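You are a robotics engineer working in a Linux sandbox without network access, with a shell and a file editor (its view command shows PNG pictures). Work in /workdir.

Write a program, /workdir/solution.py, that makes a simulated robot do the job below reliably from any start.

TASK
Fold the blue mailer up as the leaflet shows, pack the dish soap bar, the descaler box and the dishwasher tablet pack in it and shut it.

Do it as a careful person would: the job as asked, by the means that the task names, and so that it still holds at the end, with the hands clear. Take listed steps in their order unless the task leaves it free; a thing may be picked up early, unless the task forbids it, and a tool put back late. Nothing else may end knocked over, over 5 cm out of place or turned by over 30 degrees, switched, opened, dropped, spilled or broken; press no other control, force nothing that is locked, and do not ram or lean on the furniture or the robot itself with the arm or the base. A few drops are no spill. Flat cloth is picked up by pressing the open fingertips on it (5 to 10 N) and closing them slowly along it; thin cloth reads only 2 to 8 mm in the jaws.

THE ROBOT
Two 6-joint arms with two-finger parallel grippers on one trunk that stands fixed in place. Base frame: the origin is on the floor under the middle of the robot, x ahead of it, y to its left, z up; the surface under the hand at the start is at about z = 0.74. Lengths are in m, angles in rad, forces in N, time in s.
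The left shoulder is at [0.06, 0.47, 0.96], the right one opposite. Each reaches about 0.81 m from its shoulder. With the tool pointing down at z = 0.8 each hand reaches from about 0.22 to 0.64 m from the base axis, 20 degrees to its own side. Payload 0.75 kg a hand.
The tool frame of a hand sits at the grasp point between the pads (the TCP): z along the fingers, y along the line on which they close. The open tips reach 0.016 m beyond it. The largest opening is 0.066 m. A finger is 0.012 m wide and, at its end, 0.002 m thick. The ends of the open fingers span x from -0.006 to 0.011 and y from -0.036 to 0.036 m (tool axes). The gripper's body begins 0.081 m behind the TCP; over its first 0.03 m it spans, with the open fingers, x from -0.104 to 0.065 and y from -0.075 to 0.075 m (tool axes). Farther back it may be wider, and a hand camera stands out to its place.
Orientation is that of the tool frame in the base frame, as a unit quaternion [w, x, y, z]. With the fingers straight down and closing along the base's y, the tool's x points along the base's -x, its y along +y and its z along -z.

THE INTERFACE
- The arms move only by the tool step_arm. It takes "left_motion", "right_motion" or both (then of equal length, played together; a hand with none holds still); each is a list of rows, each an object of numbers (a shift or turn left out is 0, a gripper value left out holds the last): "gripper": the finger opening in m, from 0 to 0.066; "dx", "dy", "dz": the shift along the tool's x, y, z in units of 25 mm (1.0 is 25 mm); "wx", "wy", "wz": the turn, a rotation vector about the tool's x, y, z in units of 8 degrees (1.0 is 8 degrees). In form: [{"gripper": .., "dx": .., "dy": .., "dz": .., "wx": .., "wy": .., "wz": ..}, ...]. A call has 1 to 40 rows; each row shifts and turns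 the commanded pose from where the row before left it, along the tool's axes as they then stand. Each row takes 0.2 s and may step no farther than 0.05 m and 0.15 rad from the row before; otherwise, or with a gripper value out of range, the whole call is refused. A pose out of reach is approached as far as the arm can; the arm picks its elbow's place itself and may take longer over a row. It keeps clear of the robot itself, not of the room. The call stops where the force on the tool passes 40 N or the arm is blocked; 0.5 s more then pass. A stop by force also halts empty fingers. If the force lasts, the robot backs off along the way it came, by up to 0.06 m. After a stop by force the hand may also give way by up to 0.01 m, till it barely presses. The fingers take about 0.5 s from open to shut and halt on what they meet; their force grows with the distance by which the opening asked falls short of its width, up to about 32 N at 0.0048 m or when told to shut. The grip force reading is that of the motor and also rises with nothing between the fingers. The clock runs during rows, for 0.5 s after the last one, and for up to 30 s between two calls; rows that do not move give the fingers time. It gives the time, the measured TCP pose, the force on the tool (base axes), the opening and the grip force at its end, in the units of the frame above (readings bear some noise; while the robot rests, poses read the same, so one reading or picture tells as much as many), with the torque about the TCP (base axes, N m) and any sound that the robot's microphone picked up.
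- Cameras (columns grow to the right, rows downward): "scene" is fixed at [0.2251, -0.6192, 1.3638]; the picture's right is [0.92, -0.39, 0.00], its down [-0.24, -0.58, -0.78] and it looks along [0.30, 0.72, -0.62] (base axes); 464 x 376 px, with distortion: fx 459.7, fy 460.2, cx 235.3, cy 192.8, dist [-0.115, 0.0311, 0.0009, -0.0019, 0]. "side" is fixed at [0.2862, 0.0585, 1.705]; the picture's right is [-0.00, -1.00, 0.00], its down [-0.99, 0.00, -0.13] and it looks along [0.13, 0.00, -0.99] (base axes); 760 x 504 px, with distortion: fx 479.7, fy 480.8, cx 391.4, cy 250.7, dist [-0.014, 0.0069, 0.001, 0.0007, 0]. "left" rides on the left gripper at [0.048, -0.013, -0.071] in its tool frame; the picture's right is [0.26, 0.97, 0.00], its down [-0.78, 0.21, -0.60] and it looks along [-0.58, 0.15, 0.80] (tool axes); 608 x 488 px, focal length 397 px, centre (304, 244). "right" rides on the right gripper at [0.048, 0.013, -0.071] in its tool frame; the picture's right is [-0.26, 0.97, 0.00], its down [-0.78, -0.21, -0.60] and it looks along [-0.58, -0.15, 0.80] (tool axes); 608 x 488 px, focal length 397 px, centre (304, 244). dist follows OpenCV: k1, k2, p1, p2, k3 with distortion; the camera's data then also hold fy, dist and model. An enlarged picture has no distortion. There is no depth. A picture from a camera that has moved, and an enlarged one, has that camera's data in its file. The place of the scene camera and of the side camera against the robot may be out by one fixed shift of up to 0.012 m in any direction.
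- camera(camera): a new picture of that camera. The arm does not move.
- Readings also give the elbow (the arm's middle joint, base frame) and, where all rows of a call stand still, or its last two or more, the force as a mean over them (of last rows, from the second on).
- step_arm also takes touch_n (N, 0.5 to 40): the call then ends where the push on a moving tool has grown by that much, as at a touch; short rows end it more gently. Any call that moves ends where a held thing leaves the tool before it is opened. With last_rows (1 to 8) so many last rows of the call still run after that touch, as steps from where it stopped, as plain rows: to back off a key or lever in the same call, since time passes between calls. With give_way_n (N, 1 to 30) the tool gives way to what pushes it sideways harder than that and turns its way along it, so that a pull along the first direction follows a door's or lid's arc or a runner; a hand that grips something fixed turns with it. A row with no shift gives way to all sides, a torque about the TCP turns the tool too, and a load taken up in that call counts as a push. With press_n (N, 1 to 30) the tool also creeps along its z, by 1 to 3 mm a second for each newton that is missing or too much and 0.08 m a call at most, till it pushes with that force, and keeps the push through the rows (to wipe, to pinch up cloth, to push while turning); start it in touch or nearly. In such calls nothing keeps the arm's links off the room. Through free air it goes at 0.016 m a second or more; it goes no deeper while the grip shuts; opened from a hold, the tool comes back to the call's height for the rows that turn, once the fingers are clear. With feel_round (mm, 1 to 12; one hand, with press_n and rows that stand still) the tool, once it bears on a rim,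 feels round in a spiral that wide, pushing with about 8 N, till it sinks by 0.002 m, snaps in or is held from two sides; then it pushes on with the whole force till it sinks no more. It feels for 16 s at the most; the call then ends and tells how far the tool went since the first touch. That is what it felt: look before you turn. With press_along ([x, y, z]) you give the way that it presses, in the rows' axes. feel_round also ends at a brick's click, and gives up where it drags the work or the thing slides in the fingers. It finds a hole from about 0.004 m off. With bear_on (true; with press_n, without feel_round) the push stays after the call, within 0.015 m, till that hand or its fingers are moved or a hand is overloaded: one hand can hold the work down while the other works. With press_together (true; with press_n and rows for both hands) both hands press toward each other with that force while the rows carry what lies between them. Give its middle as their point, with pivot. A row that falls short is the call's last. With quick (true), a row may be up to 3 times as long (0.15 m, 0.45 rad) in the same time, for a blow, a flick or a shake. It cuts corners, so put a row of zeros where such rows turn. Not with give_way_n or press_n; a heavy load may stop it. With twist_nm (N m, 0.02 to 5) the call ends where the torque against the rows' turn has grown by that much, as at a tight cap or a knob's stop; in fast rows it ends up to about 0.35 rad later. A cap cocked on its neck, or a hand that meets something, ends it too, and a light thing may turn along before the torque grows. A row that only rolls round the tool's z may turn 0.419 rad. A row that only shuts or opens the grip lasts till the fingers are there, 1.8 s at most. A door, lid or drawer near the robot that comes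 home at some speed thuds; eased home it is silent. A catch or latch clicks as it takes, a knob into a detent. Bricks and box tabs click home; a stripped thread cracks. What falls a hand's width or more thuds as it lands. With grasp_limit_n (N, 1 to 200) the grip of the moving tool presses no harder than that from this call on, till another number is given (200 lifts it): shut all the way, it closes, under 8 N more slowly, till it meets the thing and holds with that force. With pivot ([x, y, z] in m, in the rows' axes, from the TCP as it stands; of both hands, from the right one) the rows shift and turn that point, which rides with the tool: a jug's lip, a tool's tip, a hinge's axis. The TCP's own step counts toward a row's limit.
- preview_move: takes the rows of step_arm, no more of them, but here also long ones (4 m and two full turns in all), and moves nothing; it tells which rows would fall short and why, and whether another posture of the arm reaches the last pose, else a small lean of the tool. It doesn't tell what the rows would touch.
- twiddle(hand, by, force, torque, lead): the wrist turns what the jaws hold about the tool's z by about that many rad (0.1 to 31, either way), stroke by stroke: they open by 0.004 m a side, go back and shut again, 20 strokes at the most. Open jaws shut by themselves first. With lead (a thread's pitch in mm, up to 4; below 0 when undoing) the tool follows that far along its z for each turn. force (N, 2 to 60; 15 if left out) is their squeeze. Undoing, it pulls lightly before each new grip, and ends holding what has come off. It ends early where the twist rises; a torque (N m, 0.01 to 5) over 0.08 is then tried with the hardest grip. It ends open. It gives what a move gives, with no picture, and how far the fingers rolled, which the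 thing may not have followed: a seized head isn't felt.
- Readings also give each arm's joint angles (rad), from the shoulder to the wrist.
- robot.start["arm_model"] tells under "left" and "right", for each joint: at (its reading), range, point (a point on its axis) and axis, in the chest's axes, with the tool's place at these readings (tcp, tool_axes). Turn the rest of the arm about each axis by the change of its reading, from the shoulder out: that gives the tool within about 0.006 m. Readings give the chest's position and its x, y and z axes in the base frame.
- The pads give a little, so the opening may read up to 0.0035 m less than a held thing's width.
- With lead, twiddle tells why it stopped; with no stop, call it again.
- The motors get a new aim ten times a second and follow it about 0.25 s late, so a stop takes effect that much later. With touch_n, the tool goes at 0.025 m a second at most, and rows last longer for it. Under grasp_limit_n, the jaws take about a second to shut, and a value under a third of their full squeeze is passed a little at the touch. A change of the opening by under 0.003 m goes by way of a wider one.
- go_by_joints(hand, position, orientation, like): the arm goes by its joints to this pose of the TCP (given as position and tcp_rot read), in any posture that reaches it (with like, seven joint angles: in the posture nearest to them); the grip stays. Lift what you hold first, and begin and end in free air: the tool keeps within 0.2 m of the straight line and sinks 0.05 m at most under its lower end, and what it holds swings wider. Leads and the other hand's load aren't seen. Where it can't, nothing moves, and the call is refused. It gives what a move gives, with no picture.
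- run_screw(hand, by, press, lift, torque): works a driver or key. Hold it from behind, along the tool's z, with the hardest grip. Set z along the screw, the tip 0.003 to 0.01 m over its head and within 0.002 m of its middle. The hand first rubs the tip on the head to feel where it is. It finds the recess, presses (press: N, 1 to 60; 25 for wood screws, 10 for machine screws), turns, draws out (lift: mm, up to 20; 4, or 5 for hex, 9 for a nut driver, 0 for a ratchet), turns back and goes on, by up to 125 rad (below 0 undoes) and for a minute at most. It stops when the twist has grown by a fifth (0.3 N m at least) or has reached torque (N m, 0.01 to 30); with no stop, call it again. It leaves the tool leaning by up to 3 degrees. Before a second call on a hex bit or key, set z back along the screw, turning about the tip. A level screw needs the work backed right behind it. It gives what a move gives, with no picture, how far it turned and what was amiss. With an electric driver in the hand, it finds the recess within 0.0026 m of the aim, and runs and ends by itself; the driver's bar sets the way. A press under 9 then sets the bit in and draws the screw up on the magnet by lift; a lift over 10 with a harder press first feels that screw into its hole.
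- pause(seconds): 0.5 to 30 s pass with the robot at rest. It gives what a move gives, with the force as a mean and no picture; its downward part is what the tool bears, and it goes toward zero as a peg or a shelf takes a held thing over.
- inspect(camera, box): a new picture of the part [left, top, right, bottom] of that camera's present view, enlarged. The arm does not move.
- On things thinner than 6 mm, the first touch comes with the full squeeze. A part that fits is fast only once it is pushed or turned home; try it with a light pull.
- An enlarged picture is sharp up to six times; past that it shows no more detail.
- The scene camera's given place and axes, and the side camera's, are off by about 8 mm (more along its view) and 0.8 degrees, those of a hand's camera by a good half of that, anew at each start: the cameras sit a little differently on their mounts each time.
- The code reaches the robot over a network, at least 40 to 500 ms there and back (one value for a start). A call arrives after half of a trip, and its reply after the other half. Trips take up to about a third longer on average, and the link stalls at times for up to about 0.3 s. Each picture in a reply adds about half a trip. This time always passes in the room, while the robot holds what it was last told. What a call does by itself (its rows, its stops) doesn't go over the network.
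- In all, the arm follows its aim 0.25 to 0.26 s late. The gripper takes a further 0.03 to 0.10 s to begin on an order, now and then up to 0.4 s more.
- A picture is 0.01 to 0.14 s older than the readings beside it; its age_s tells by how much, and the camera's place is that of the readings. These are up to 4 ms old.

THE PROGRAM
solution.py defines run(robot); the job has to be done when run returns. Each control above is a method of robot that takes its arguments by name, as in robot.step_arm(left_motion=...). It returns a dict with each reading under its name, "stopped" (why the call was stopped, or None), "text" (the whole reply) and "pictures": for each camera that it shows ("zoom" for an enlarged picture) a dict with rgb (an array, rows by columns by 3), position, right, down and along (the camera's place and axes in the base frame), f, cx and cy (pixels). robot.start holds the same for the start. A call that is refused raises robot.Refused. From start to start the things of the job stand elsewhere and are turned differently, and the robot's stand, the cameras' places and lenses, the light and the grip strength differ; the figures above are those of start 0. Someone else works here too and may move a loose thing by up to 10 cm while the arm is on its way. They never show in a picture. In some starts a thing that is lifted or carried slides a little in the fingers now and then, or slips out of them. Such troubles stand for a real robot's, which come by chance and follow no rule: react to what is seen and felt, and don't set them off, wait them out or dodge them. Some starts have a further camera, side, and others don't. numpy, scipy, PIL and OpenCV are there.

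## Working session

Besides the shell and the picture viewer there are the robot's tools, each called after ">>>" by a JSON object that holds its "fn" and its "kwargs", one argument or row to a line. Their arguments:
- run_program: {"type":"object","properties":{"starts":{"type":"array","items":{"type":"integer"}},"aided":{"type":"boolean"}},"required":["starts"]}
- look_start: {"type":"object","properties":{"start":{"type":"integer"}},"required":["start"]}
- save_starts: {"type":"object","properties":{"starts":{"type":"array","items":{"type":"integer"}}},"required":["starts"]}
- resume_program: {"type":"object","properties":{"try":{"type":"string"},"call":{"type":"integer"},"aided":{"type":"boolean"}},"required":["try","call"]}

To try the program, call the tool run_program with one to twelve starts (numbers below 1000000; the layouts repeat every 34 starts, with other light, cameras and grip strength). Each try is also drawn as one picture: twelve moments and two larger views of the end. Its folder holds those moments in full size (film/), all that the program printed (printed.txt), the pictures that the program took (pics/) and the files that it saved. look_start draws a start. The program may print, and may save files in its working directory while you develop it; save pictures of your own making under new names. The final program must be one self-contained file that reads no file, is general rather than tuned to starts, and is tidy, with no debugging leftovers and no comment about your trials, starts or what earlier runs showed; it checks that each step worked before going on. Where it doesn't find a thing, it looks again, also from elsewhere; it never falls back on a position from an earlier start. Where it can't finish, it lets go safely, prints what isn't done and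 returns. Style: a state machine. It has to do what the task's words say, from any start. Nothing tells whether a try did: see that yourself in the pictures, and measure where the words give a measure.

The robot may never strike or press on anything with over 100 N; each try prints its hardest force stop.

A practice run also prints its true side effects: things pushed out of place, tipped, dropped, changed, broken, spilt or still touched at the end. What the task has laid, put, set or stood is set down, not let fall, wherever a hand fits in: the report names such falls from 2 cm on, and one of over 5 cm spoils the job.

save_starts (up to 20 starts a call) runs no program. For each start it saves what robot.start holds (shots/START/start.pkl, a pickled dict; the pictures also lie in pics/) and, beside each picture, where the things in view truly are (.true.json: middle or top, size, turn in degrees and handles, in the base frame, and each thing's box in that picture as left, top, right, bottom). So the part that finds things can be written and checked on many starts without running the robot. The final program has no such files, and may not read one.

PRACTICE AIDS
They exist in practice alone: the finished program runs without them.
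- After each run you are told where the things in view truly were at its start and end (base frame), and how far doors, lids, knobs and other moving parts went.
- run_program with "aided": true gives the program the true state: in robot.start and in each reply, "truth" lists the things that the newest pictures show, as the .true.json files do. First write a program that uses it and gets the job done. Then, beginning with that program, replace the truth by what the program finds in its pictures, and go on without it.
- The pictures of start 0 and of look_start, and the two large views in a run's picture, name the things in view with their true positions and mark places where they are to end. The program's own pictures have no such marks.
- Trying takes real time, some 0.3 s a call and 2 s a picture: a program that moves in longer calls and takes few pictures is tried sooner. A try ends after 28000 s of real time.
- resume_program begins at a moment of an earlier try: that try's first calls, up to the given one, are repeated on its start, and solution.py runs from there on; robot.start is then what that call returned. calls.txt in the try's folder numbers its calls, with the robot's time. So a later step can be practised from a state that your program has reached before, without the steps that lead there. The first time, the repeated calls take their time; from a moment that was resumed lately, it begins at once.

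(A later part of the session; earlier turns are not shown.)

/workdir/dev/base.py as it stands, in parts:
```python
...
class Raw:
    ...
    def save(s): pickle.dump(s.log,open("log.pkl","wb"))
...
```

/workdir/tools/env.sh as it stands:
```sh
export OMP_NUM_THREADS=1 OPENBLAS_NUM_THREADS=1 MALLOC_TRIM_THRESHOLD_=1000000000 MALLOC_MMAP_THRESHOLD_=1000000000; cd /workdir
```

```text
truly, at the end (base frame, m): blue mailer middle [0.342, -0.068, 0.741], turned -90.0 degrees; dish soap bar middle [0.34, -0.067, 0.769], turned 180.0 degrees; blue mailer inside top [0.346, -0.068, 0.743], turned -90.0 degrees; descaler box middle [0.346, -0.033, 0.751], turned 176.0 degrees; dishwasher tablet pack middle [0.347, -0.091, 0.751], turned 179.0 degrees; vent tube middle [0.392, 0.425, 0.8], turned -90.0 degrees; vent tube middle [0.322, 0.425, 0.8], turned -90.0 degrees; vent tube middle [0.462, 0.425, 0.8], turned -90.0 degrees; blue mailer right wall top middle [0.342, -0.148, 0.805], turned to 82.0 degrees (shut 90.0, open 0.0); blue mailer right outer wall middle [0.342, -0.152, 0.773], turned to 89.6 degrees (shut 90.0, open 0.0); blue mailer right back ear middle [0.367, -0.148, 0.771], turned to 89.4 degrees (shut 90.0, open 0.0); blue mailer right inner wall middle [0.342, -0.144, 0.775], turned to 97.3 degrees (shut 90.0, open 0.0); blue mailer right lid wing middle [0.344, -0.136, 0.78], turned to 99.7 degrees (shut 90.0, open 0.0); blue mailer right front ear middle [0.314, -0.148, 0.773], turned to 89.3 degrees (shut 90.0, open 0.0); bottle teat middle [0.387, 0.515, 0.758], turned -90.0 degrees; bottle teat middle [0.302, 0.515, 0.758], turned -90.0 degrees
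truly, parts that move: blue mailer left inner wall turns from 90 (shut) to 0 (open) degrees: -0 at the start, -0 to 110.3 on the way, 84.4 at the end; blue mailer left wall top turns from 90 (shut) to 0 (open) degrees: -0 at the start, -0 to 99.4 on the way, 95 at the end; blue mailer right outer wall turns from 90 (shut) to 0 (open) degrees: -0 at the start, -0.1 to 90.4 on the way, 89.6 at the end; blue mailer left outer wall turns from 90 (shut) to 0 (open) degrees: -0 at the start, -0.2 to 90.3 on the way, 89.6 at the end; blue mailer right back ear turns from 90 (shut) to 0 (open) degrees: 0 at the start, -47.4 to 141.9 on the way, 89.4 at the end; blue mailer back wall turns from 90 (shut) to 0 (open) degrees: -0 at the start, -0 to 154.7 on the way, 91.2 at the end; blue mailer right front ear turns from 90 (shut) to 0 (open) degrees: -0 at the start, -45.5 to 140.3 on the way, 89.3 at the end; blue mailer front wall turns from 90 (shut) to 0 (open) degrees: 0 at the start, 0 to 153.8 on the way, 85.8 at the end

start 262: the program ran to its end; ended at 1034 s after 685 calls; force stops 0; side effects: none; picture: runs/090_start262/film.png
truly, at the start (base frame, m): blue mailer middle [0.392, 0.061, 0.741], turned -110.0 degrees; dish soap bar middle [0.386, 0.287, 0.749], turned -108.0 degrees; blue mailer inside top [0.396, 0.059, 0.743], turned -110.0 degrees; descaler box middle [0.592, 0.206, 0.748], turned -100.0 degrees; dishwasher tablet pack middle [0.61, -0.163, 0.748], turned -76.0 degrees; blue mailer right outer wall middle [0.353, -0.048, 0.741], turned to -0.0 degrees (shut 90.0, open 0.0); blue mailer right wall top middle [0.342, -0.08, 0.741], turned to -0.0 degrees (shut 90.0, open 0.0); blue mailer right inner wall middle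 [0.33, -0.112, 0.741], turned to -0.0 degrees (shut 90.0, open 0.0); blue mailer right front ear middle [0.288, -0.008, 0.741], turned to -0.0 degrees (shut 90.0, open 0.0); blue mailer right back ear middle [0.43, -0.058, 0.741], turned to 0.0 degrees (shut 90.0, open 0.0); vent tube middle [0.422, 0.425, 0.8], turned -90.0 degrees; vent tube middle [0.492, 0.425, 0.8], turned -90.0 degrees; blue mailer front wall middle [0.32, 0.086, 0.741], turned to 0.0 degrees (shut 90.0, open 0.0); blue mailer back wall middle [0.465, 0.035, 0.741], turned to -0.0 degrees (shut 90.0, open 0.0); blue mailer right lid wing middle [0.503, -0.079, 0.741], turned to 0.0 degrees (shut 90.0, open 0.0); vent tube middle [0.562, 0.425, 0.8], turned -90.0 degrees
truly, at the end (base frame, m): blue mailer middle [0.369, 0.0, 0.741], turned -87.0 degrees; dish soap bar middle [0.376, 0.003, 0.769], turned -177.0 degrees; blue mailer inside top [0.373, 0.001, 0.743], turned -87.0 degrees; descaler box middle [0.372, 0.033, 0.751], turned -1.0 degrees; dishwasher tablet pack middle [0.371, -0.025, 0.751], turned -177.0 degrees; vent tube middle [0.422, 0.425, 0.8], turned -90.0 degrees; vent tube middle [0.492, 0.425, 0.8], turned -90.0 degrees; vent tube middle [0.562, 0.425, 0.8], turned -90.0 degrees; bottle teat middle [0.402, 0.515, 0.758], turned -90.0 degrees; blue mailer right wall top middle [0.373, -0.08, 0.805], turned to 82.5 degrees (shut 90.0, open 0.0); blue mailer left wall top middle [0.364, 0.08, 0.804], turned to 90.7 degrees (shut 90.0, open 0.0); bottle teat middle [0.487, 0.515, 0.758], turned -90.0 degrees; blue mailer right outer wall middle [0.373, -0.083, 0.773], turned to 89.6 degrees (shut 90.0, open 0.0); blue mailer right front ear middle [0.345, -0.081, 0.773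], turned to 89.3 degrees (shut 90.0, open 0.0); blue mailer right inner wall middle [0.373, -0.076, 0.775], turned to 96.8 degrees (shut 90.0, open 0.0); blue mailer right back ear middle [0.398, -0.078, 0.771], turned to 89.4 degrees (shut 90.0, open 0.0)
truly, parts that move: blue mailer right outer wall turns from 90 (shut) to 0 (open) degrees: -0 at the start, -0.1 to 90.3 on the way, 89.6 at the end; blue mailer right wall top turns from 90 (shut) to 0 (open) degrees: -0 at the start, -0 to 98.2 on the way, 82.5 at the end; blue mailer right inner wall turns from 90 (shut) to 0 (open) degrees: -0 at the start, -0 to 110.6 on the way, 96.8 at the end; blue mailer right front ear turns from 90 (shut) to 0 (open) degrees: -0 at the start, -45.8 to 140.4 on the way, 89.3 at the end; blue mailer right back ear turns from 90 (shut) to 0 (open) degrees: 0 at the start, -43.3 to 140.5 on the way, 89.4 at the end; blue mailer front wall turns from 90 (shut) to 0 (open) degrees: 0 at the start, 0 to 154.2 on the way, 85.4 at the end; blue mailer back wall turns from 90 (shut) to 0 (open) degrees: -0 at the start, -0 to 153.5 on the way, 91.2 at the end; blue mailer right lid wing turns from 90 (shut) to 0 (open) degrees: 0 at the start, 0 to 172 on the way, 98.8 at the end
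```

```bash
cd /workdir; ls runs/090_start253 runs/090_start253/film; for s in 253 254 255 256 257 258 259 260 261 262; do echo $s; cat runs/090_start$s/printed.txt; ls runs/090_start$s/film | tail -3; done
```

```text
runs/090_start253:
calls.txt
film
film.png
pics
printed.txt
solution.py

runs/090_start253/film:
00_0s.png
01_41s.png
02_98s.png
03_140s.png
04_227s.png
05_322s.png
06_492s.png
07_684s.png
08_848s.png
09_996s.png
10_1231s.png
11_1419s.png
253
lay the blank straight: the descaler box has been moved
09_996s.png
10_1231s.png
11_1419s.png
254
09_850s.png
10_1000s.png
11_1118s.png
255
lay the blank straight: the dish soap bar has been moved
pack the descaler box: stopped in row 15 (left hand): the held thing left the tool; the commanded pose is now the measured one
pack the descaler box: stopped in row 8 (left hand): the held thing left the tool; the commanded pose is now the measured one
09_1238s.png
10_1496s.png
11_1750s.png
256
09_748s.png
10_881s.png
11_1006s.png
257
09_843s.png
10_1041s.png
11_1194s.png
258
09_809s.png
10_951s.png
11_1074s.png
259
pack the tablet pack: stopped in row 14 (right hand): the held thing left the tool; the commanded pose is now the measured one
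09_883s.png
10_1086s.png
11_1208s.png
260
lay the blank straight: the descaler box has been moved
09_979s.png
10_1206s.png
11_1367s.png
261
09_1035s.png
10_1277s.png
11_1464s.png
262
09_787s.png
10_927s.png
11_1034s.png
```

View /workdir/runs/090_start255/film.png

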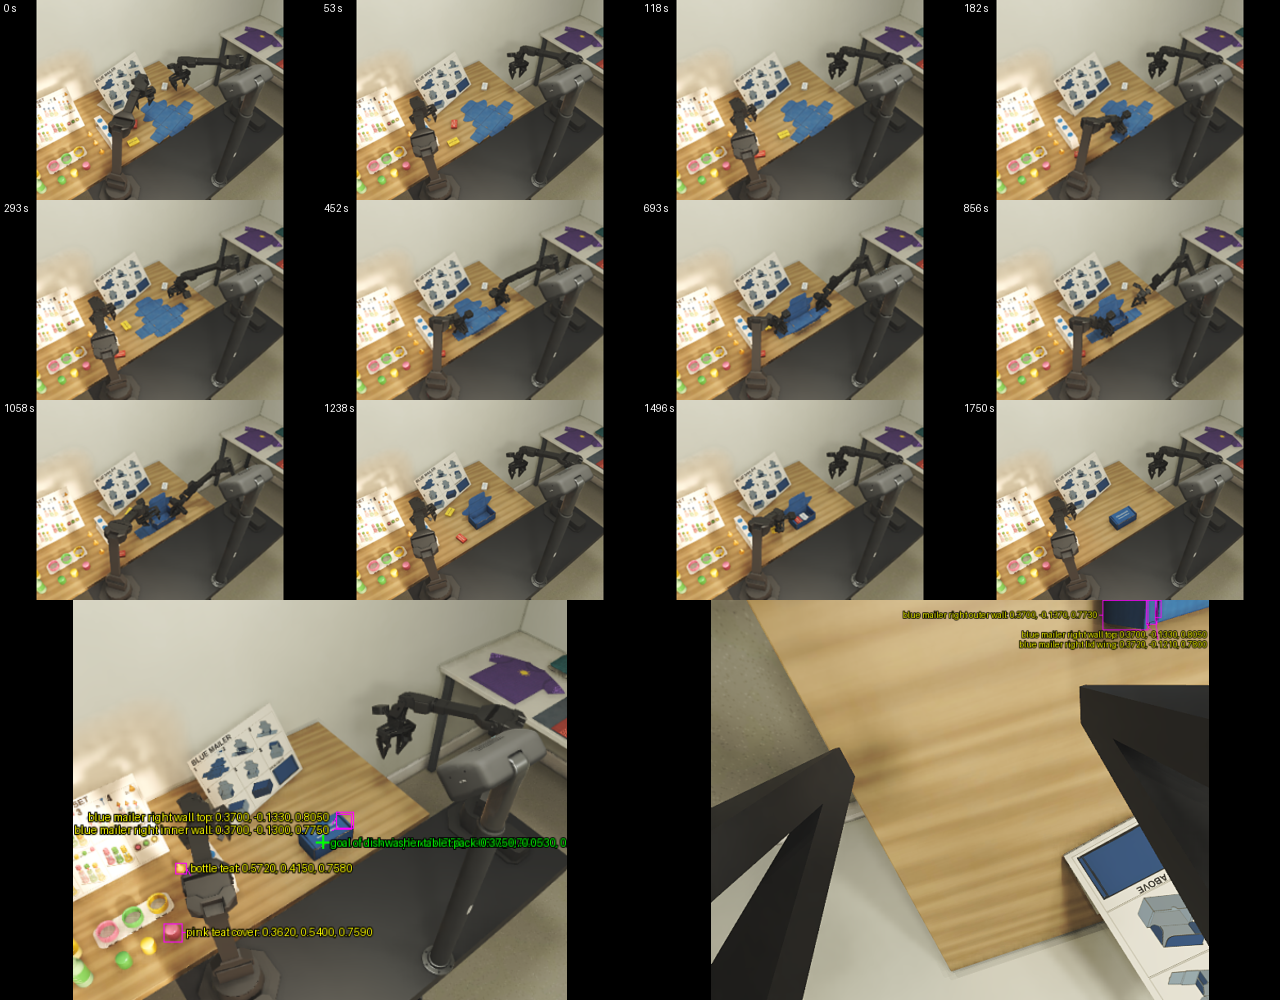

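```bash
cd /workdir; . tools/env.sh; for s in 253 261; do ls runs/090_start$s/pics | tail -12; done; python3 - <<'E'
import glob, numpy as np, cv2
from PIL import Image, ImageDraw
tiles=[]
for s in range(253,263):
    f=sorted(glob.glob(f'runs/090_start{s}/film/*.png'))[-1]
    im=Image.open(f).convert('RGB'); a=np.asarray(im).astype(int)
    m=((a[...,2]-a[...,0]>25)&(a[...,1]>a[...,0])).astype(np.uint8)
    n,l,st,c=cv2.connectedComponentsWithStats(cv2.morphologyEx(m,cv2.MORPH_OPEN,np.ones((5,5))))
    k=1+np.argmax(st[1:,4]); x,y=c[k]
    r=im.width*0.09
    t=im.crop((int(x-r),int(y-r),int(x+r),int(y+r))).resize((300,300),Image.LANCZOS)
    ImageDraw.Draw(t).text((4,4),str(s),fill=(255,0,0)); tiles.append(t)
print(im.size)
M=Image.new('RGB',(1500,600))
for i,t in enumerate(tiles): M.paste(t,(300*(i%5),300*(i//5)))
M.save('tmp/ends_090.png')
E
```

```text
826_zoom.json
826_zoom.png
848_right.json
848_right.png
850_right.json
850_right.png
851_left.json
851_left.png
852_zoom.json
852_zoom.png
853_zoom.json
853_zoom.png
840_zoom.json
840_zoom.png
862_right.json
862_right.png
864_right.json
864_right.png
865_left.json
865_left.png
866_zoom.json
866_zoom.png
867_zoom.json
867_zoom.png
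(640, 400)
```

View /workdir/tmp/ends_090.png

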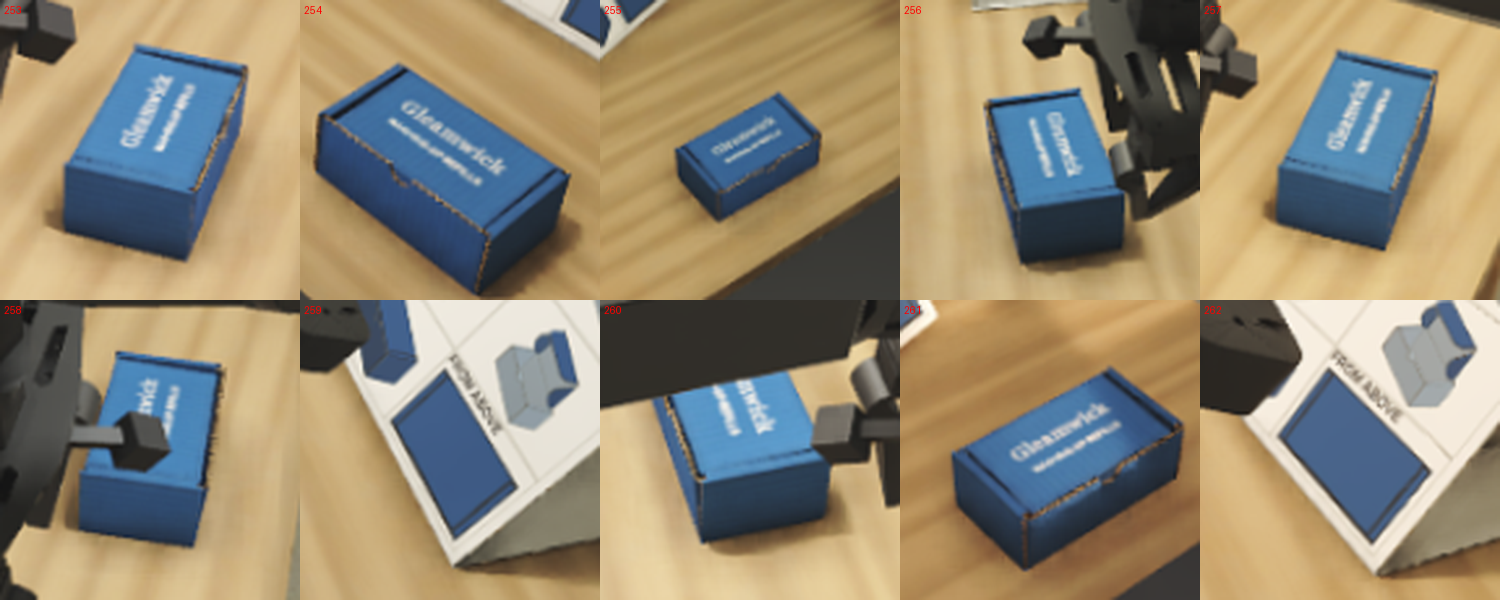

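```bash
cd /workdir; . tools/env.sh; python3 - <<'E'
import glob
from PIL import Image, ImageDraw
M=Image.new('RGB',(1440,720))
for i,s in enumerate((258,259,260,262)):
    fs=sorted(glob.glob(f'runs/090_start{s}/pics/*_zoom.png'),key=lambda f:int(f.split('/')[-1].split('_')[0]))[-2:]
    for j,f in enumerate(fs):
        t=Image.open(f).convert('RGB'); t.thumbnail((360,360)); ImageDraw.Draw(t).text((4,4),f'{s} {f.split("/")[-1]}',fill=(255,0,0)); M.paste(t,(360*i,360*j))
M.save('tmp/ends_090b.png')
E
for s in 255 259; do grep -n -i -E "left the tool|thud" runs/090_start$s/calls.txt | cut -c1-260; done; for s in 253 254 255 256 257 258 259 260 261 262; do echo $s $(grep -c -i -E "blocked" runs/090_start$s/calls.txt) $(grep -c -i thud runs/090_start$s/calls.txt); done; head -5 runs/090_start255/calls.txt | cut -c1-200; cmp solution.py runs/090_start255/solution.py && echo same
```

```text
253 0 0
254 0 0
255 0 0
256 0 0
257 0 0
258 0 0
259 0 0
260 0 0
261 0 0
262 0 0
1 2.5 s step_arm
2 3.6 s go_by_joints
3 4.0 s camera
4 6.5 s step_arm
5 7.6 s go_by_joints
same
```

View /workdir/tmp/ends_090b.png

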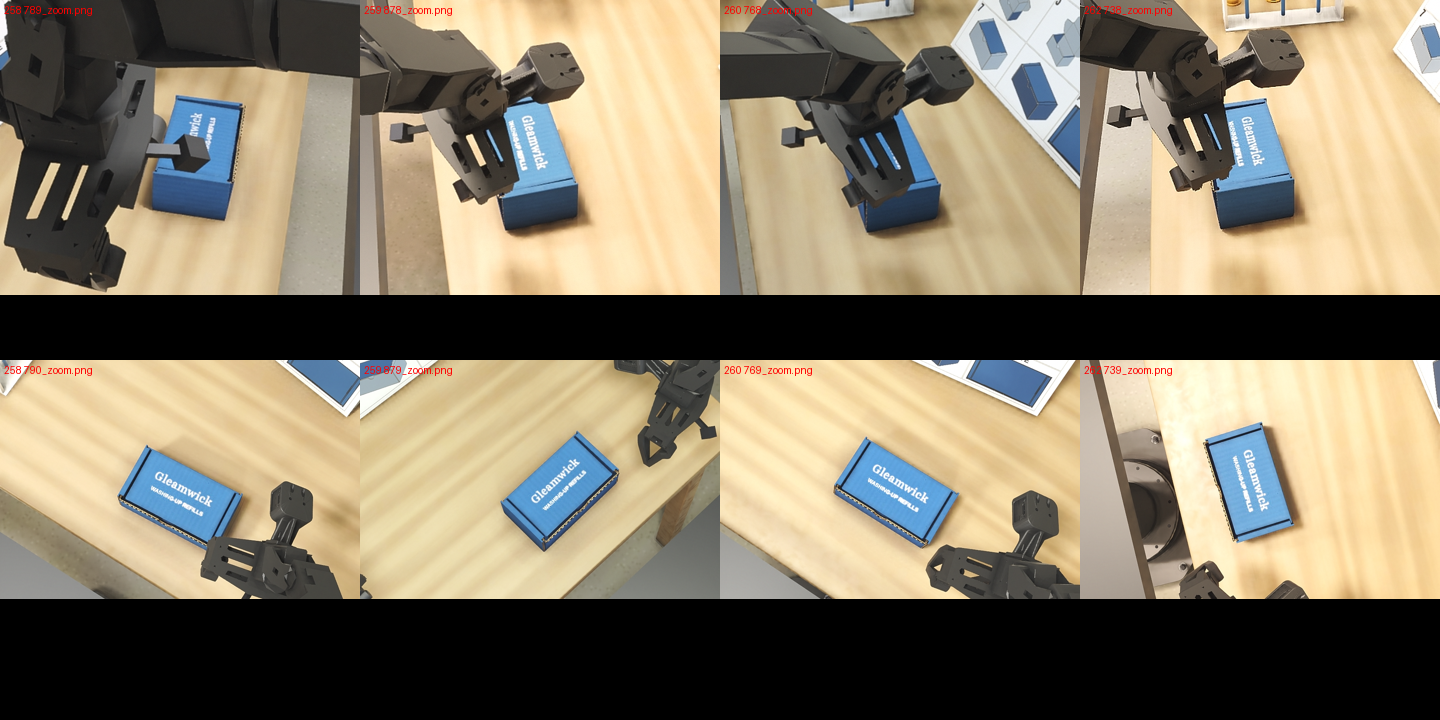

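>>> {"fn": "run_program", "kwargs": {
  "starts": [263,264,265,266,267,268,269,270,271,272,273,274],
  "aided": false
}}

```text
start 263: the program ran to its end; ended at 1241 s after 832 calls; force stops 0; side effects: none; picture: runs/091_start263/film.png
truly, at the start (base frame, m): blue mailer middle [0.411, 0.124, 0.741], turned -86.0 degrees; dish soap bar middle [0.555, 0.294, 0.749], turned -164.0 degrees; blue mailer inside top [0.415, 0.124, 0.743], turned -86.0 degrees; descaler box middle [0.541, 0.393, 0.748], turned 26.0 degrees; dishwasher tablet pack middle [0.551, -0.158, 0.748], turned -160.0 degrees; vent tube middle [0.472, 0.475, 0.8], turned -90.0 degrees; vent tube middle [0.542, 0.475, 0.8], turned -90.0 degrees; blue mailer right front ear middle [0.344, 0.019, 0.741], turned to -0.0 degrees (shut 90.0, open 0.0); blue mailer right inner wall middle [0.425, -0.059, 0.741], turned to -0.0 degrees (shut 90.0, open 0.0); blue mailer right wall top middle [0.423, -0.026, 0.741], turned to -0.0 degrees (shut 90.0, open 0.0); blue mailer right outer wall middle [0.42, 0.009, 0.741], turned to -0.0 degrees (shut 90.0, open 0.0); blue mailer left inner wall middle [0.397, 0.307, 0.741], turned to -0.0 degrees (shut 90.0, open 0.0); vent tube middle [0.612, 0.475, 0.8], turned -90.0 degrees; blue mailer left wall top middle [0.399, 0.273, 0.741], turned to -0.0 degrees (shut 90.0, open 0.0); blue mailer left outer wall middle [0.402, 0.239, 0.741], turned to -0.0 degrees (shut 90.0, open 0.0); blue mailer right back ear middle [0.494, 0.03, 0.741], turned to 0.0 degrees (shut 90.0, open 0.0)
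truly, at the end (base frame, m): blue mailer middle [0.38, -0.022, 0.741], turned -88.0 degrees; dish soap bar middle [0.383, -0.021, 0.769], turned -179.0 degrees; blue mailer inside top [0.384, -0.022, 0.743], turned -88.0 degrees; descaler box middle [0.384, 0.01, 0.751], turned 1.0 degrees; dishwasher tablet pack middle [0.383, -0.044, 0.751], turned -179.0 degrees; vent tube middle [0.472, 0.475, 0.8], turned -90.0 degrees; vent tube middle [0.542, 0.475, 0.8], turned -90.0 degrees; blue mailer right wall top middle [0.383, -0.102, 0.805], turned to 82.4 degrees (shut 90.0, open 0.0); blue mailer right outer wall middle [0.383, -0.105, 0.773], turned to 89.6 degrees (shut 90.0, open 0.0); blue mailer right front ear middle [0.355, -0.103, 0.773], turned to 89.3 degrees (shut 90.0, open 0.0); blue mailer right inner wall middle [0.383, -0.098, 0.775], turned to 96.9 degrees (shut 90.0, open 0.0); blue mailer right lid wing middle [0.385, -0.09, 0.78], turned to 98.9 degrees (shut 90.0, open 0.0); blue mailer right back ear middle [0.408, -0.101, 0.771], turned to 89.4 degrees (shut 90.0, open 0.0); blue mailer left wall top middle [0.377, 0.058, 0.805], turned to 83.0 degrees (shut 90.0, open 0.0); vent tube middle [0.612, 0.475, 0.8], turned -90.0 degrees; blue mailer left outer wall middle [0.377, 0.062, 0.773], turned to 89.6 degrees (shut 90.0, open 0.0)
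truly, parts that move: blue mailer right front ear turns from 90 (shut) to 0 (open) degrees: -0 at the start, -43.9 to 138.6 on the way, 89.3 at the end; blue mailer right inner wall turns from 90 (shut) to 0 (open) degrees: -0 at the start, -0 to 108.6 on the way, 96.9 at the end; blue mailer right wall top turns from 90 (shut) to 0 (open) degrees: -0 at the start, -0.4 to 96.1 on the way, 82.4 at the end; blue mailer right outer wall turns from 90 (shut) to 0 (open) degrees: -0 at the start, -0.3 to 90.4 on the way, 89.6 at the end; blue mailer left inner wall turns from 90 (shut) to 0 (open) degrees: -0 at the start, -0 to 110.8 on the way, 96.3 at the end; blue mailer left wall top turns from 90 (shut) to 0 (open) degrees: -0 at the start, -0 to 96.7 on the way, 83 at the end; blue mailer left outer wall turns from 90 (shut) to 0 (open) degrees: -0 at the start, -0.3 to 90.4 on the way, 89.6 at the end; blue mailer right back ear turns from 90 (shut) to 0 (open) degrees: 0 at the start, -43.9 to 141.9 on the way, 89.4 at the end

start 264: the program ran to its end; ended at 1308 s after 708 calls; force stops 0; side effects: none; picture: runs/091_start264/film.png
truly, at the start (base frame, m): blue mailer middle [0.299, -0.033, 0.741], turned -103.0 degrees; dish soap bar middle [0.544, 0.171, 0.749], turned 92.0 degrees; blue mailer inside top [0.303, -0.034, 0.743], turned -103.0 degrees; descaler box middle [0.509, 0.27, 0.748], turned -156.0 degrees; dishwasher tablet pack middle [0.328, -0.313, 0.748], turned -129.0 degrees; blue mailer left inner wall middle [0.341, 0.146, 0.741], turned to -0.0 degrees (shut 90.0, open 0.0); blue mailer left wall top middle [0.333, 0.113, 0.741], turned to -0.0 degrees (shut 90.0, open 0.0); blue mailer left outer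 wall middle [0.325, 0.079, 0.741], turned to -0.0 degrees (shut 90.0, open 0.0); vent tube middle [0.372, 0.375, 0.8], turned -90.0 degrees; blue mailer right outer wall middle [0.273, -0.145, 0.741], turned to -0.0 degrees (shut 90.0, open 0.0); blue mailer left front ear middle [0.248, 0.081, 0.741], turned to -0.0 degrees (shut 90.0, open 0.0); blue mailer right front ear middle [0.203, -0.114, 0.741], turned to -0.0 degrees (shut 90.0, open 0.0); blue mailer right wall top middle [0.266, -0.179, 0.741], turned to -0.0 degrees (shut 90.0, open 0.0); blue mailer front wall middle [0.225, -0.016, 0.741], turned to 0.0 degrees (shut 90.0, open 0.0); blue mailer right back ear middle [0.35, -0.147, 0.741], turned to 0.0 degrees (shut 90.0, open 0.0); blue mailer left back ear middle [0.395, 0.047, 0.741], turned to 0.0 degrees (shut 90.0, open 0.0)
truly, at the end (base frame, m): blue mailer middle [0.371, -0.034, 0.741], turned -87.0 degrees; dish soap bar middle [0.372, -0.034, 0.769], turned -177.0 degrees; blue mailer inside top [0.375, -0.033, 0.743], turned -87.0 degrees; descaler box middle [0.375, 0.002, 0.751], turned 177.0 degrees; dishwasher tablet pack middle [0.376, -0.057, 0.751], turned 3.0 degrees; vent tube middle [0.372, 0.375, 0.8], turned -90.0 degrees; vent tube middle [0.442, 0.375, 0.8], turned -90.0 degrees; vent tube middle [0.512, 0.375, 0.8], turned -90.0 degrees; bottle teat middle [0.352, 0.465, 0.758], turned -90.0 degrees; blue mailer right wall top middle [0.375, -0.114, 0.805], turned to 81.9 degrees (shut 90.0, open 0.0); bottle teat middle [0.437, 0.465, 0.758], turned -90.0 degrees; blue mailer right outer wall middle [0.375, -0.117, 0.773], turned to 89.6 degrees (shut 90.0, open 0.0); blue mailer right front ear middle [0.348, -0.115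, 0.772], turned to 89.3 degrees (shut 90.0, open 0.0); blue mailer right inner wall middle [0.375, -0.11, 0.775], turned to 97.4 degrees (shut 90.0, open 0.0); blue mailer right lid wing middle [0.377, -0.102, 0.78], turned to 99.6 degrees (shut 90.0, open 0.0); blue mailer right back ear middle [0.4, -0.112, 0.771], turned to 89.4 degrees (shut 90.0, open 0.0)
truly, parts that move: blue mailer left inner wall turns from 90 (shut) to 0 (open) degrees: -0 at the start, -0.1 to 109.9 on the way, 97.1 at the end; blue mailer left wall top turns from 90 (shut) to 0 (open) degrees: -0 at the start, -0 to 99.4 on the way, 82.2 at the end; blue mailer left outer wall turns from 90 (shut) to 0 (open) degrees: -0 at the start, -0.2 to 90.3 on the way, 89.6 at the end; blue mailer right outer wall turns from 90 (shut) to 0 (open) degrees: -0 at the start, -0.1 to 90.4 on the way, 89.6 at the end; blue mailer left front ear turns from 90 (shut) to 0 (open) degrees: -0 at the start, -48.6 to 139.2 on the way, 89.3 at the end; blue mailer right front ear turns from 90 (shut) to 0 (open) degrees: -0 at the start, -48.6 to 139.2 on the way, 89.3 at the end; blue mailer right wall top turns from 90 (shut) to 0 (open) degrees: -0 at the start, -0 to 99.5 on the way, 81.9 at the end; blue mailer front wall turns from 90 (shut) to 0 (open) degrees: 0 at the start, 0 to 154.8 on the way, 86.7 at the end

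start 265: the program ran to its end; ended at 1217 s after 845 calls; force stops 0; side effects: none; picture: runs/091_start265/film.png
truly, at the start (base frame, m): blue mailer middle [0.401, -0.06, 0.741], turned -110.0 degrees; dish soap bar middle [0.39, 0.299, 0.749], turned -152.0 degrees; blue mailer inside top [0.405, -0.061, 0.743], turned -110.0 degrees; descaler box middle [0.604, 0.176, 0.748], turned 92.0 degrees; dishwasher tablet pack middle [0.614, -0.265, 0.748], turned -138.0 degrees; blue mailer right outer wall middle [0.361, -0.167, 0.741], turned to -0.0 degrees (shut 90.0, open 0.0); blue mailer right wall top middle [0.349, -0.2, 0.741], turned to -0.0 degrees (shut 90.0, open 0.0); blue mailer right inner wall middle [0.337, -0.232, 0.741], turned to -0.0 degrees (shut 90.0, open 0.0); blue mailer right back ear middle [0.437, -0.179, 0.741], turned to 0.0 degrees (shut 90.0, open 0.0); blue mailer right front ear middle [0.296, -0.127, 0.741], turned to -0.0 degrees (shut 90.0, open 0.0); blue mailer right lid wing middle [0.511, -0.201, 0.741], turned to 0.0 degrees (shut 90.0, open 0.0); blue mailer back wall middle [0.474, -0.087, 0.741], turned to -0.0 degrees (shut 90.0, open 0.0); blue mailer front wall middle [0.33, -0.033, 0.741], turned to 0.0 degrees (shut 90.0, open 0.0); blue mailer left inner wall middle [0.466, 0.113, 0.741], turned to -0.0 degrees (shut 90.0, open 0.0); vent tube middle [0.472, 0.375, 0.8], turned -90.0 degrees; blue mailer left front ear middle [0.366, 0.06, 0.741], turned to -0.0 degrees (shut 90.0, open 0.0)
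truly, at the end (base frame, m): blue mailer middle [0.389, -0.007, 0.741], turned -83.0 degrees; dish soap bar middle [0.393, -0.004, 0.769], turned -172.0 degrees; blue mailer inside top [0.393, -0.006, 0.743], turned -83.0 degrees; descaler box middle [0.389, 0.02, 0.751], turned -173.0 degrees; dishwasher tablet pack middle [0.396, -0.03, 0.751], turned -172.0 degrees; vent tube middle [0.472, 0.375, 0.8], turned -90.0 degrees; vent tube middle [0.542, 0.375, 0.8], turned -90.0 degrees; bottle teat middle [0.452, 0.465, 0.758], turned -90.0 degrees; vent tube middle [0.612, 0.375, 0.8], turned -90.0 degrees; blue mailer right wall top middle [0.399, -0.086, 0.805], turned to 82.8 degrees (shut 90.0, open 0.0); blue mailer left wall top middle [0.378, 0.073, 0.804], turned to 94.9 degrees (shut 90.0, open 0.0); bottle teat middle [0.537, 0.465, 0.758], turned -90.0 degrees; blue mailer right front ear middle [0.373, -0.089, 0.772], turned to 89.4 degrees (shut 90.0, open 0.0); blue mailer right outer wall middle [0.4, -0.089, 0.773], turned to 89.6 degrees (shut 90.0, open 0.0); blue mailer right inner wall middle [0.399, -0.082, 0.775], turned to 96.5 degrees (shut 90.0, open 0.0); blue mailer left outer wall middle [0.378, 0.076, 0.773], turned to 89.6 degrees (shut 90.0, open 0.0)
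truly, parts that move: blue mailer right outer wall turns from 90 (shut) to 0 (open) degrees: -0 at the start, -0.1 to 90.4 on the way, 89.6 at the end; blue mailer right wall top turns from 90 (shut) to 0 (open) degrees: -0 at the start, -0 to 95 on the way, 82.8 at the end; blue mailer right inner wall turns from 90 (shut) to 0 (open) degrees: -0 at the start, -0 to 111.5 on the way, 96.5 at the end; blue mailer right back ear turns from 90 (shut) to 0 (open) degrees: 0 at the start, -40.7 to 140.5 on the way, 89.4 at the end; blue mailer right front ear turns from 90 (shut) to 0 (open) degrees: -0 at the start, -46.4 to 137.2 on the way, 89.4 at the end; blue mailer right lid wing turns from 90 (shut) to 0 (open) degrees: 0 at the start, 0 to 172 on the way, 98.7 at the end; blue mailer back wall turns from 90 (shut) to 0 (open) degrees: -0 at the start, -0 to 152.7 on the way, 91.2 at the end; blue mailer front wall turns from 90 (shut) to 0 (open) degrees: 0 at the start, -0.1 to 154.3 on the way, 89.2 at the end

start 266: the program ran to its end; ended at 1333 s after 885 calls; force stops 0; side effects: none; picture: runs/091_start266/film.png
truly, at the start (base frame, m): blue mailer middle [0.416, -0.161, 0.741], turned -92.0 degrees; dish soap bar middle [0.324, 0.159, 0.749], turned -131.0 degrees; blue mailer inside top [0.42, -0.161, 0.743], turned -92.0 degrees; descaler box middle [0.515, 0.147, 0.748], turned 40.0 degrees; dishwasher tablet pack middle [0.559, -0.353, 0.748], turned 127.0 degrees; blue mailer right front ear middle [0.337, -0.258, 0.741], turned to -0.0 degrees (shut 90.0, open 0.0); blue mailer front wall middle [0.339, -0.158, 0.741], turned to 0.0 degrees (shut 90.0, open 0.0); blue mailer right outer wall middle [0.411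, -0.276, 0.741], turned to -0.0 degrees (shut 90.0, open 0.0); blue mailer right wall top middle [0.41, -0.311, 0.741], turned to -0.0 degrees (shut 90.0, open 0.0); blue mailer right inner wall middle [0.409, -0.345, 0.741], turned to -0.0 degrees (shut 90.0, open 0.0); blue mailer left inner wall middle [0.423, 0.023, 0.741], turned to -0.0 degrees (shut 90.0, open 0.0); blue mailer right back ear middle [0.487, -0.263, 0.741], turned to 0.0 degrees (shut 90.0, open 0.0); vent tube middle [0.422, 0.275, 0.8], turned -90.0 degrees; blue mailer left wall top middle [0.422, -0.011, 0.741], turned to -0.0 degrees (shut 90.0, open 0.0); blue mailer back wall middle [0.493, -0.164, 0.741], turned to -0.0 degrees (shut 90.0, open 0.0); blue mailer left front ear middle [0.344, -0.059, 0.741], turned to -0.0 degrees (shut 90.0, open 0.0)
truly, at the end (base frame, m): blue mailer middle [0.328, -0.074, 0.741], turned -91.0 degrees; dish soap bar middle [0.331, -0.075, 0.769], turned 179.0 degrees; blue mailer inside top [0.332, -0.075, 0.743], turned -91.0 degrees; descaler box middle [0.333, -0.042, 0.751], turned -5.0 degrees; dishwasher tablet pack middle [0.331, -0.1, 0.751], turned 178.0 degrees; vent tube middle [0.422, 0.275, 0.8], turned -90.0 degrees; vent tube middle [0.492, 0.275, 0.8], turned -90.0 degrees; bottle teat middle [0.402, 0.365, 0.758], turned -90.0 degrees; blue mailer right wall top middle [0.326, -0.155, 0.805], turned to 83.4 degrees (shut 90.0, open 0.0); vent tube middle [0.562, 0.275, 0.8], turned -90.0 degrees; bottle teat middle [0.487, 0.365, 0.758], turned -90.0 degrees; blue mailer right outer wall middle [0.326, -0.158, 0.773], turned to 89.6 degrees (shut 90.0, open 0.0); blue mailer right back ear middle [0.351, -0.155, 0.771], turned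 to 89.4 degrees (shut 90.0, open 0.0); pink teat cover middle [0.362, 0.49, 0.759], turned -90.0 degrees; blue mailer right inner wall middle [0.326, -0.151, 0.775], turned to 95.9 degrees (shut 90.0, open 0.0); blue mailer right lid wing middle [0.329, -0.143, 0.78], turned to 98.8 degrees (shut 90.0, open 0.0)
truly, parts that move: blue mailer right front ear turns from 90 (shut) to 0 (open) degrees: -0 at the start, -44.4 to 138.4 on the way, 89.3 at the end; blue mailer front wall turns from 90 (shut) to 0 (open) degrees: 0 at the start, 0 to 153.7 on the way, 84.7 at the end; blue mailer right outer wall turns from 90 (shut) to 0 (open) degrees: -0 at the start, -0.1 to 90.4 on the way, 89.6 at the end; blue mailer right wall top turns from 90 (shut) to 0 (open) degrees: -0 at the start, -0.3 to 96.5 on the way, 83.4 at the end; blue mailer right inner wall turns from 90 (shut) to 0 (open) degrees: -0 at the start, -0 to 112.5 on the way, 95.9 at the end; blue mailer left inner wall turns from 90 (shut) to 0 (open) degrees: -0 at the start, -0 to 111 on the way, 84.4 at the end; blue mailer right back ear turns from 90 (shut) to 0 (open) degrees: 0 at the start, -44.9 to 143 on the way, 89.4 at the end; blue mailer left wall top turns from 90 (shut) to 0 (open) degrees: -0 at the start, -0.8 to 97 on the way, 94.9 at the end

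start 267: the program ran to its end; ended at 1029 s after 689 calls; force stops 0; side effects: none; picture: runs/091_start267/film.png
truly, at the start (base frame, m): blue mailer middle [0.372, -0.028, 0.741], turned -90.0 degrees; dish soap bar middle [0.312, 0.285, 0.749], turned 25.0 degrees; blue mailer inside top [0.376, -0.028, 0.743], turned -90.0 degrees; descaler box middle [0.491, 0.157, 0.748], turned -125.0 degrees; dishwasher tablet pack middle [0.589, -0.192, 0.748], turned -11.0 degrees; vent tube middle [0.422, 0.375, 0.8], turned -90.0 degrees; blue mailer left inner wall middle [0.37, 0.156, 0.741], turned to -0.0 degrees (shut 90.0, open 0.0); blue mailer left wall top middle [0.371, 0.122, 0.741], turned to -0.0 degrees (shut 90.0, open 0.0); vent tube middle [0.492, 0.375, 0.8], turned -90.0 degrees; blue mailer left outer wall middle [0.371, 0.087, 0.741], turned to -0.0 degrees (shut 90.0, open 0.0); blue mailer left front ear middle [0.296, 0.071, 0.741], turned to -0.0 degrees (shut 90.0, open 0.0); blue mailer right front ear middle [0.297, -0.128, 0.741], turned to -0.0 degrees (shut 90.0, open 0.0); blue mailer left back ear middle [0.446, 0.072, 0.741], turned to 0.0 degrees (shut 90.0, open 0.0); vent tube middle [0.562, 0.375, 0.8], turned -90.0 degrees; blue mailer front wall middle [0.295, -0.029, 0.741], turned to 0.0 degrees (shut 90.0, open 0.0); blue mailer right outer wall middle [0.373, -0.143, 0.741], turned to -0.0 degrees (shut 90.0, open 0.0)
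truly, at the end (base frame, m): blue mailer middle [0.375, -0.017, 0.741], turned -88.0 degrees; dish soap bar middle [0.379, -0.017, 0.769], turned -178.0 degrees; blue mailer inside top [0.379, -0.017, 0.743], turned -88.0 degrees; descaler box middle [0.379, 0.014, 0.751], turned -180.0 degrees; dishwasher tablet pack middle [0.38, -0.04, 0.751], turned 2.0 degrees; vent tube middle [0.422, 0.375, 0.8], turned -90.0 degrees; vent tube middle [0.492, 0.375, 0.8], turned -90.0 degrees; vent tube middle [0.562, 0.375, 0.8], turned -90.0 degrees; bottle teat middle [0.402, 0.465, 0.758], turned -90.0 degrees; blue mailer right wall top middle [0.378, -0.097, 0.805], turned to 82.8 degrees (shut 90.0, open 0.0); bottle teat middle [0.487, 0.465, 0.758], turned -90.0 degrees; blue mailer right outer wall middle [0.378, -0.1, 0.773], turned to 89.6 degrees (shut 90.0, open 0.0); blue mailer right front ear middle [0.35, -0.098, 0.773], turned to 89.3 degrees (shut 90.0, open 0.0); blue mailer right inner wall middle [0.378, -0.093, 0.775], turned to 96.5 degrees (shut 90.0, open 0.0); blue mailer right lid wing middle [0.38, -0.085, 0.78], turned to 98.8 degrees (shut 90.0, open 0.0); blue mailer right back ear middle [0.403, -0.096, 0.771], turned to 89.4 degrees (shut 90.0, open 0.0)
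truly, parts that move: blue mailer left inner wall turns from 90 (shut) to 0 (open) degrees: -0 at the start, -0 to 111.3 on the way, 97.9 at the end; blue mailer left wall top turns from 90 (shut) to 0 (open) degrees: -0 at the start, -0 to 96.9 on the way, 81.4 at the end; blue mailer left outer wall turns from 90 (shut) to 0 (open) degrees: -0 at the start, -0.2 to 90.3 on the way, 89.6 at the end; blue mailer left front ear turns from 90 (shut) to 0 (open) degrees: -0 at the start, -48 to 139.3 on the way, 89.3 at the end; blue mailer right front ear turns from 90 (shut) to 0 (open) degrees: -0 at the start, -48 to 135.4 on the way, 89.3 at the end; blue mailer left back ear turns from 90 (shut) to 0 (open) degrees: 0 at the start, -46.3 to 146.5 on the way, 89.4 at the end; blue mailer front wall turns from 90 (shut) to 0 (open) degrees: 0 at the start, 0 to 154.8 on the way, 86 at the end; blue mailer right outer wall turns from 90 (shut) to 0 (open) degrees: -0 at the start, -0.1 to 90.4 on the way, 89.6 at the end

start 268: the program ran to its end; ended at 1555 s after 922 calls; force stops 0; side effects: none; picture: runs/091_start268/film.png
truly, at the start (base frame, m): blue mailer middle [0.36, -0.086, 0.741], turned -73.0 degrees; dish soap bar middle [0.319, 0.23, 0.749], turned -156.0 degrees; blue mailer inside top [0.364, -0.085, 0.743], turned -73.0 degrees; descaler box middle [0.474, 0.22, 0.748], turned 94.0 degrees; dishwasher tablet pack middle [0.537, -0.254, 0.748], turned 70.0 degrees; blue mailer left inner wall middle [0.307, 0.09, 0.741], turned to -0.0 degrees (shut 90.0, open 0.0); blue mailer left wall top middle [0.317, 0.057, 0.741], turned to -0.0 degrees (shut 90.0, open 0.0); blue mailer left outer wall middle [0.327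, 0.024, 0.741], turned to -0.0 degrees (shut 90.0, open 0.0); vent tube middle [0.422, 0.325, 0.8], turned -90.0 degrees; blue mailer left back ear middle [0.403, 0.031, 0.741], turned to 0.0 degrees (shut 90.0, open 0.0); blue mailer left front ear middle [0.259, -0.012, 0.741], turned to -0.0 degrees (shut 90.0, open 0.0); blue mailer left lid wing middle [0.478, 0.048, 0.741], turned to 0.0 degrees (shut 90.0, open 0.0); vent tube middle [0.492, 0.325, 0.8], turned -90.0 degrees; blue mailer front wall middle [0.286, -0.108, 0.741], turned to 0.0 degrees (shut 90.0, open 0.0); blue mailer back wall middle [0.434, -0.064, 0.741], turned to -0.0 degrees (shut 90.0, open 0.0); blue mailer right front ear middle [0.316, -0.203, 0.741], turned to -0.0 degrees (shut 90.0, open 0.0)
truly, at the end (base frame, m): blue mailer middle [0.359, -0.055, 0.741], turned -92.0 degrees; dish soap bar middle [0.363, -0.053, 0.769], turned -2.0 degrees; blue mailer inside top [0.363, -0.055, 0.743], turned -92.0 degrees; descaler box middle [0.366, -0.023, 0.751], turned -3.0 degrees; dishwasher tablet pack middle [0.363, -0.078, 0.751], turned 178.0 degrees; vent tube middle [0.422, 0.325, 0.8], turned -90.0 degrees; vent tube middle [0.492, 0.325, 0.8], turned -90.0 degrees; vent tube middle [0.562, 0.325, 0.8], turned -90.0 degrees; bottle teat middle [0.402, 0.415, 0.758], turned -90.0 degrees; blue mailer right wall top middle [0.356, -0.135, 0.805], turned to 81.6 degrees (shut 90.0, open 0.0); bottle teat middle [0.487, 0.415, 0.758], turned -90.0 degrees; blue mailer right outer wall middle [0.356, -0.138, 0.773], turned to 89.6 degrees (shut 90.0, open 0.0); blue mailer right inner wall middle [0.356, -0.131, 0.775], turned to 97.7 degrees (shut 90.0, open 0.0); blue mailer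 right lid wing middle [0.359, -0.123, 0.78], turned to 99.3 degrees (shut 90.0, open 0.0); blue mailer right front ear middle [0.329, -0.134, 0.773], turned to 89.3 degrees (shut 90.0, open 0.0); pink teat cover middle [0.362, 0.54, 0.759], turned -90.0 degrees
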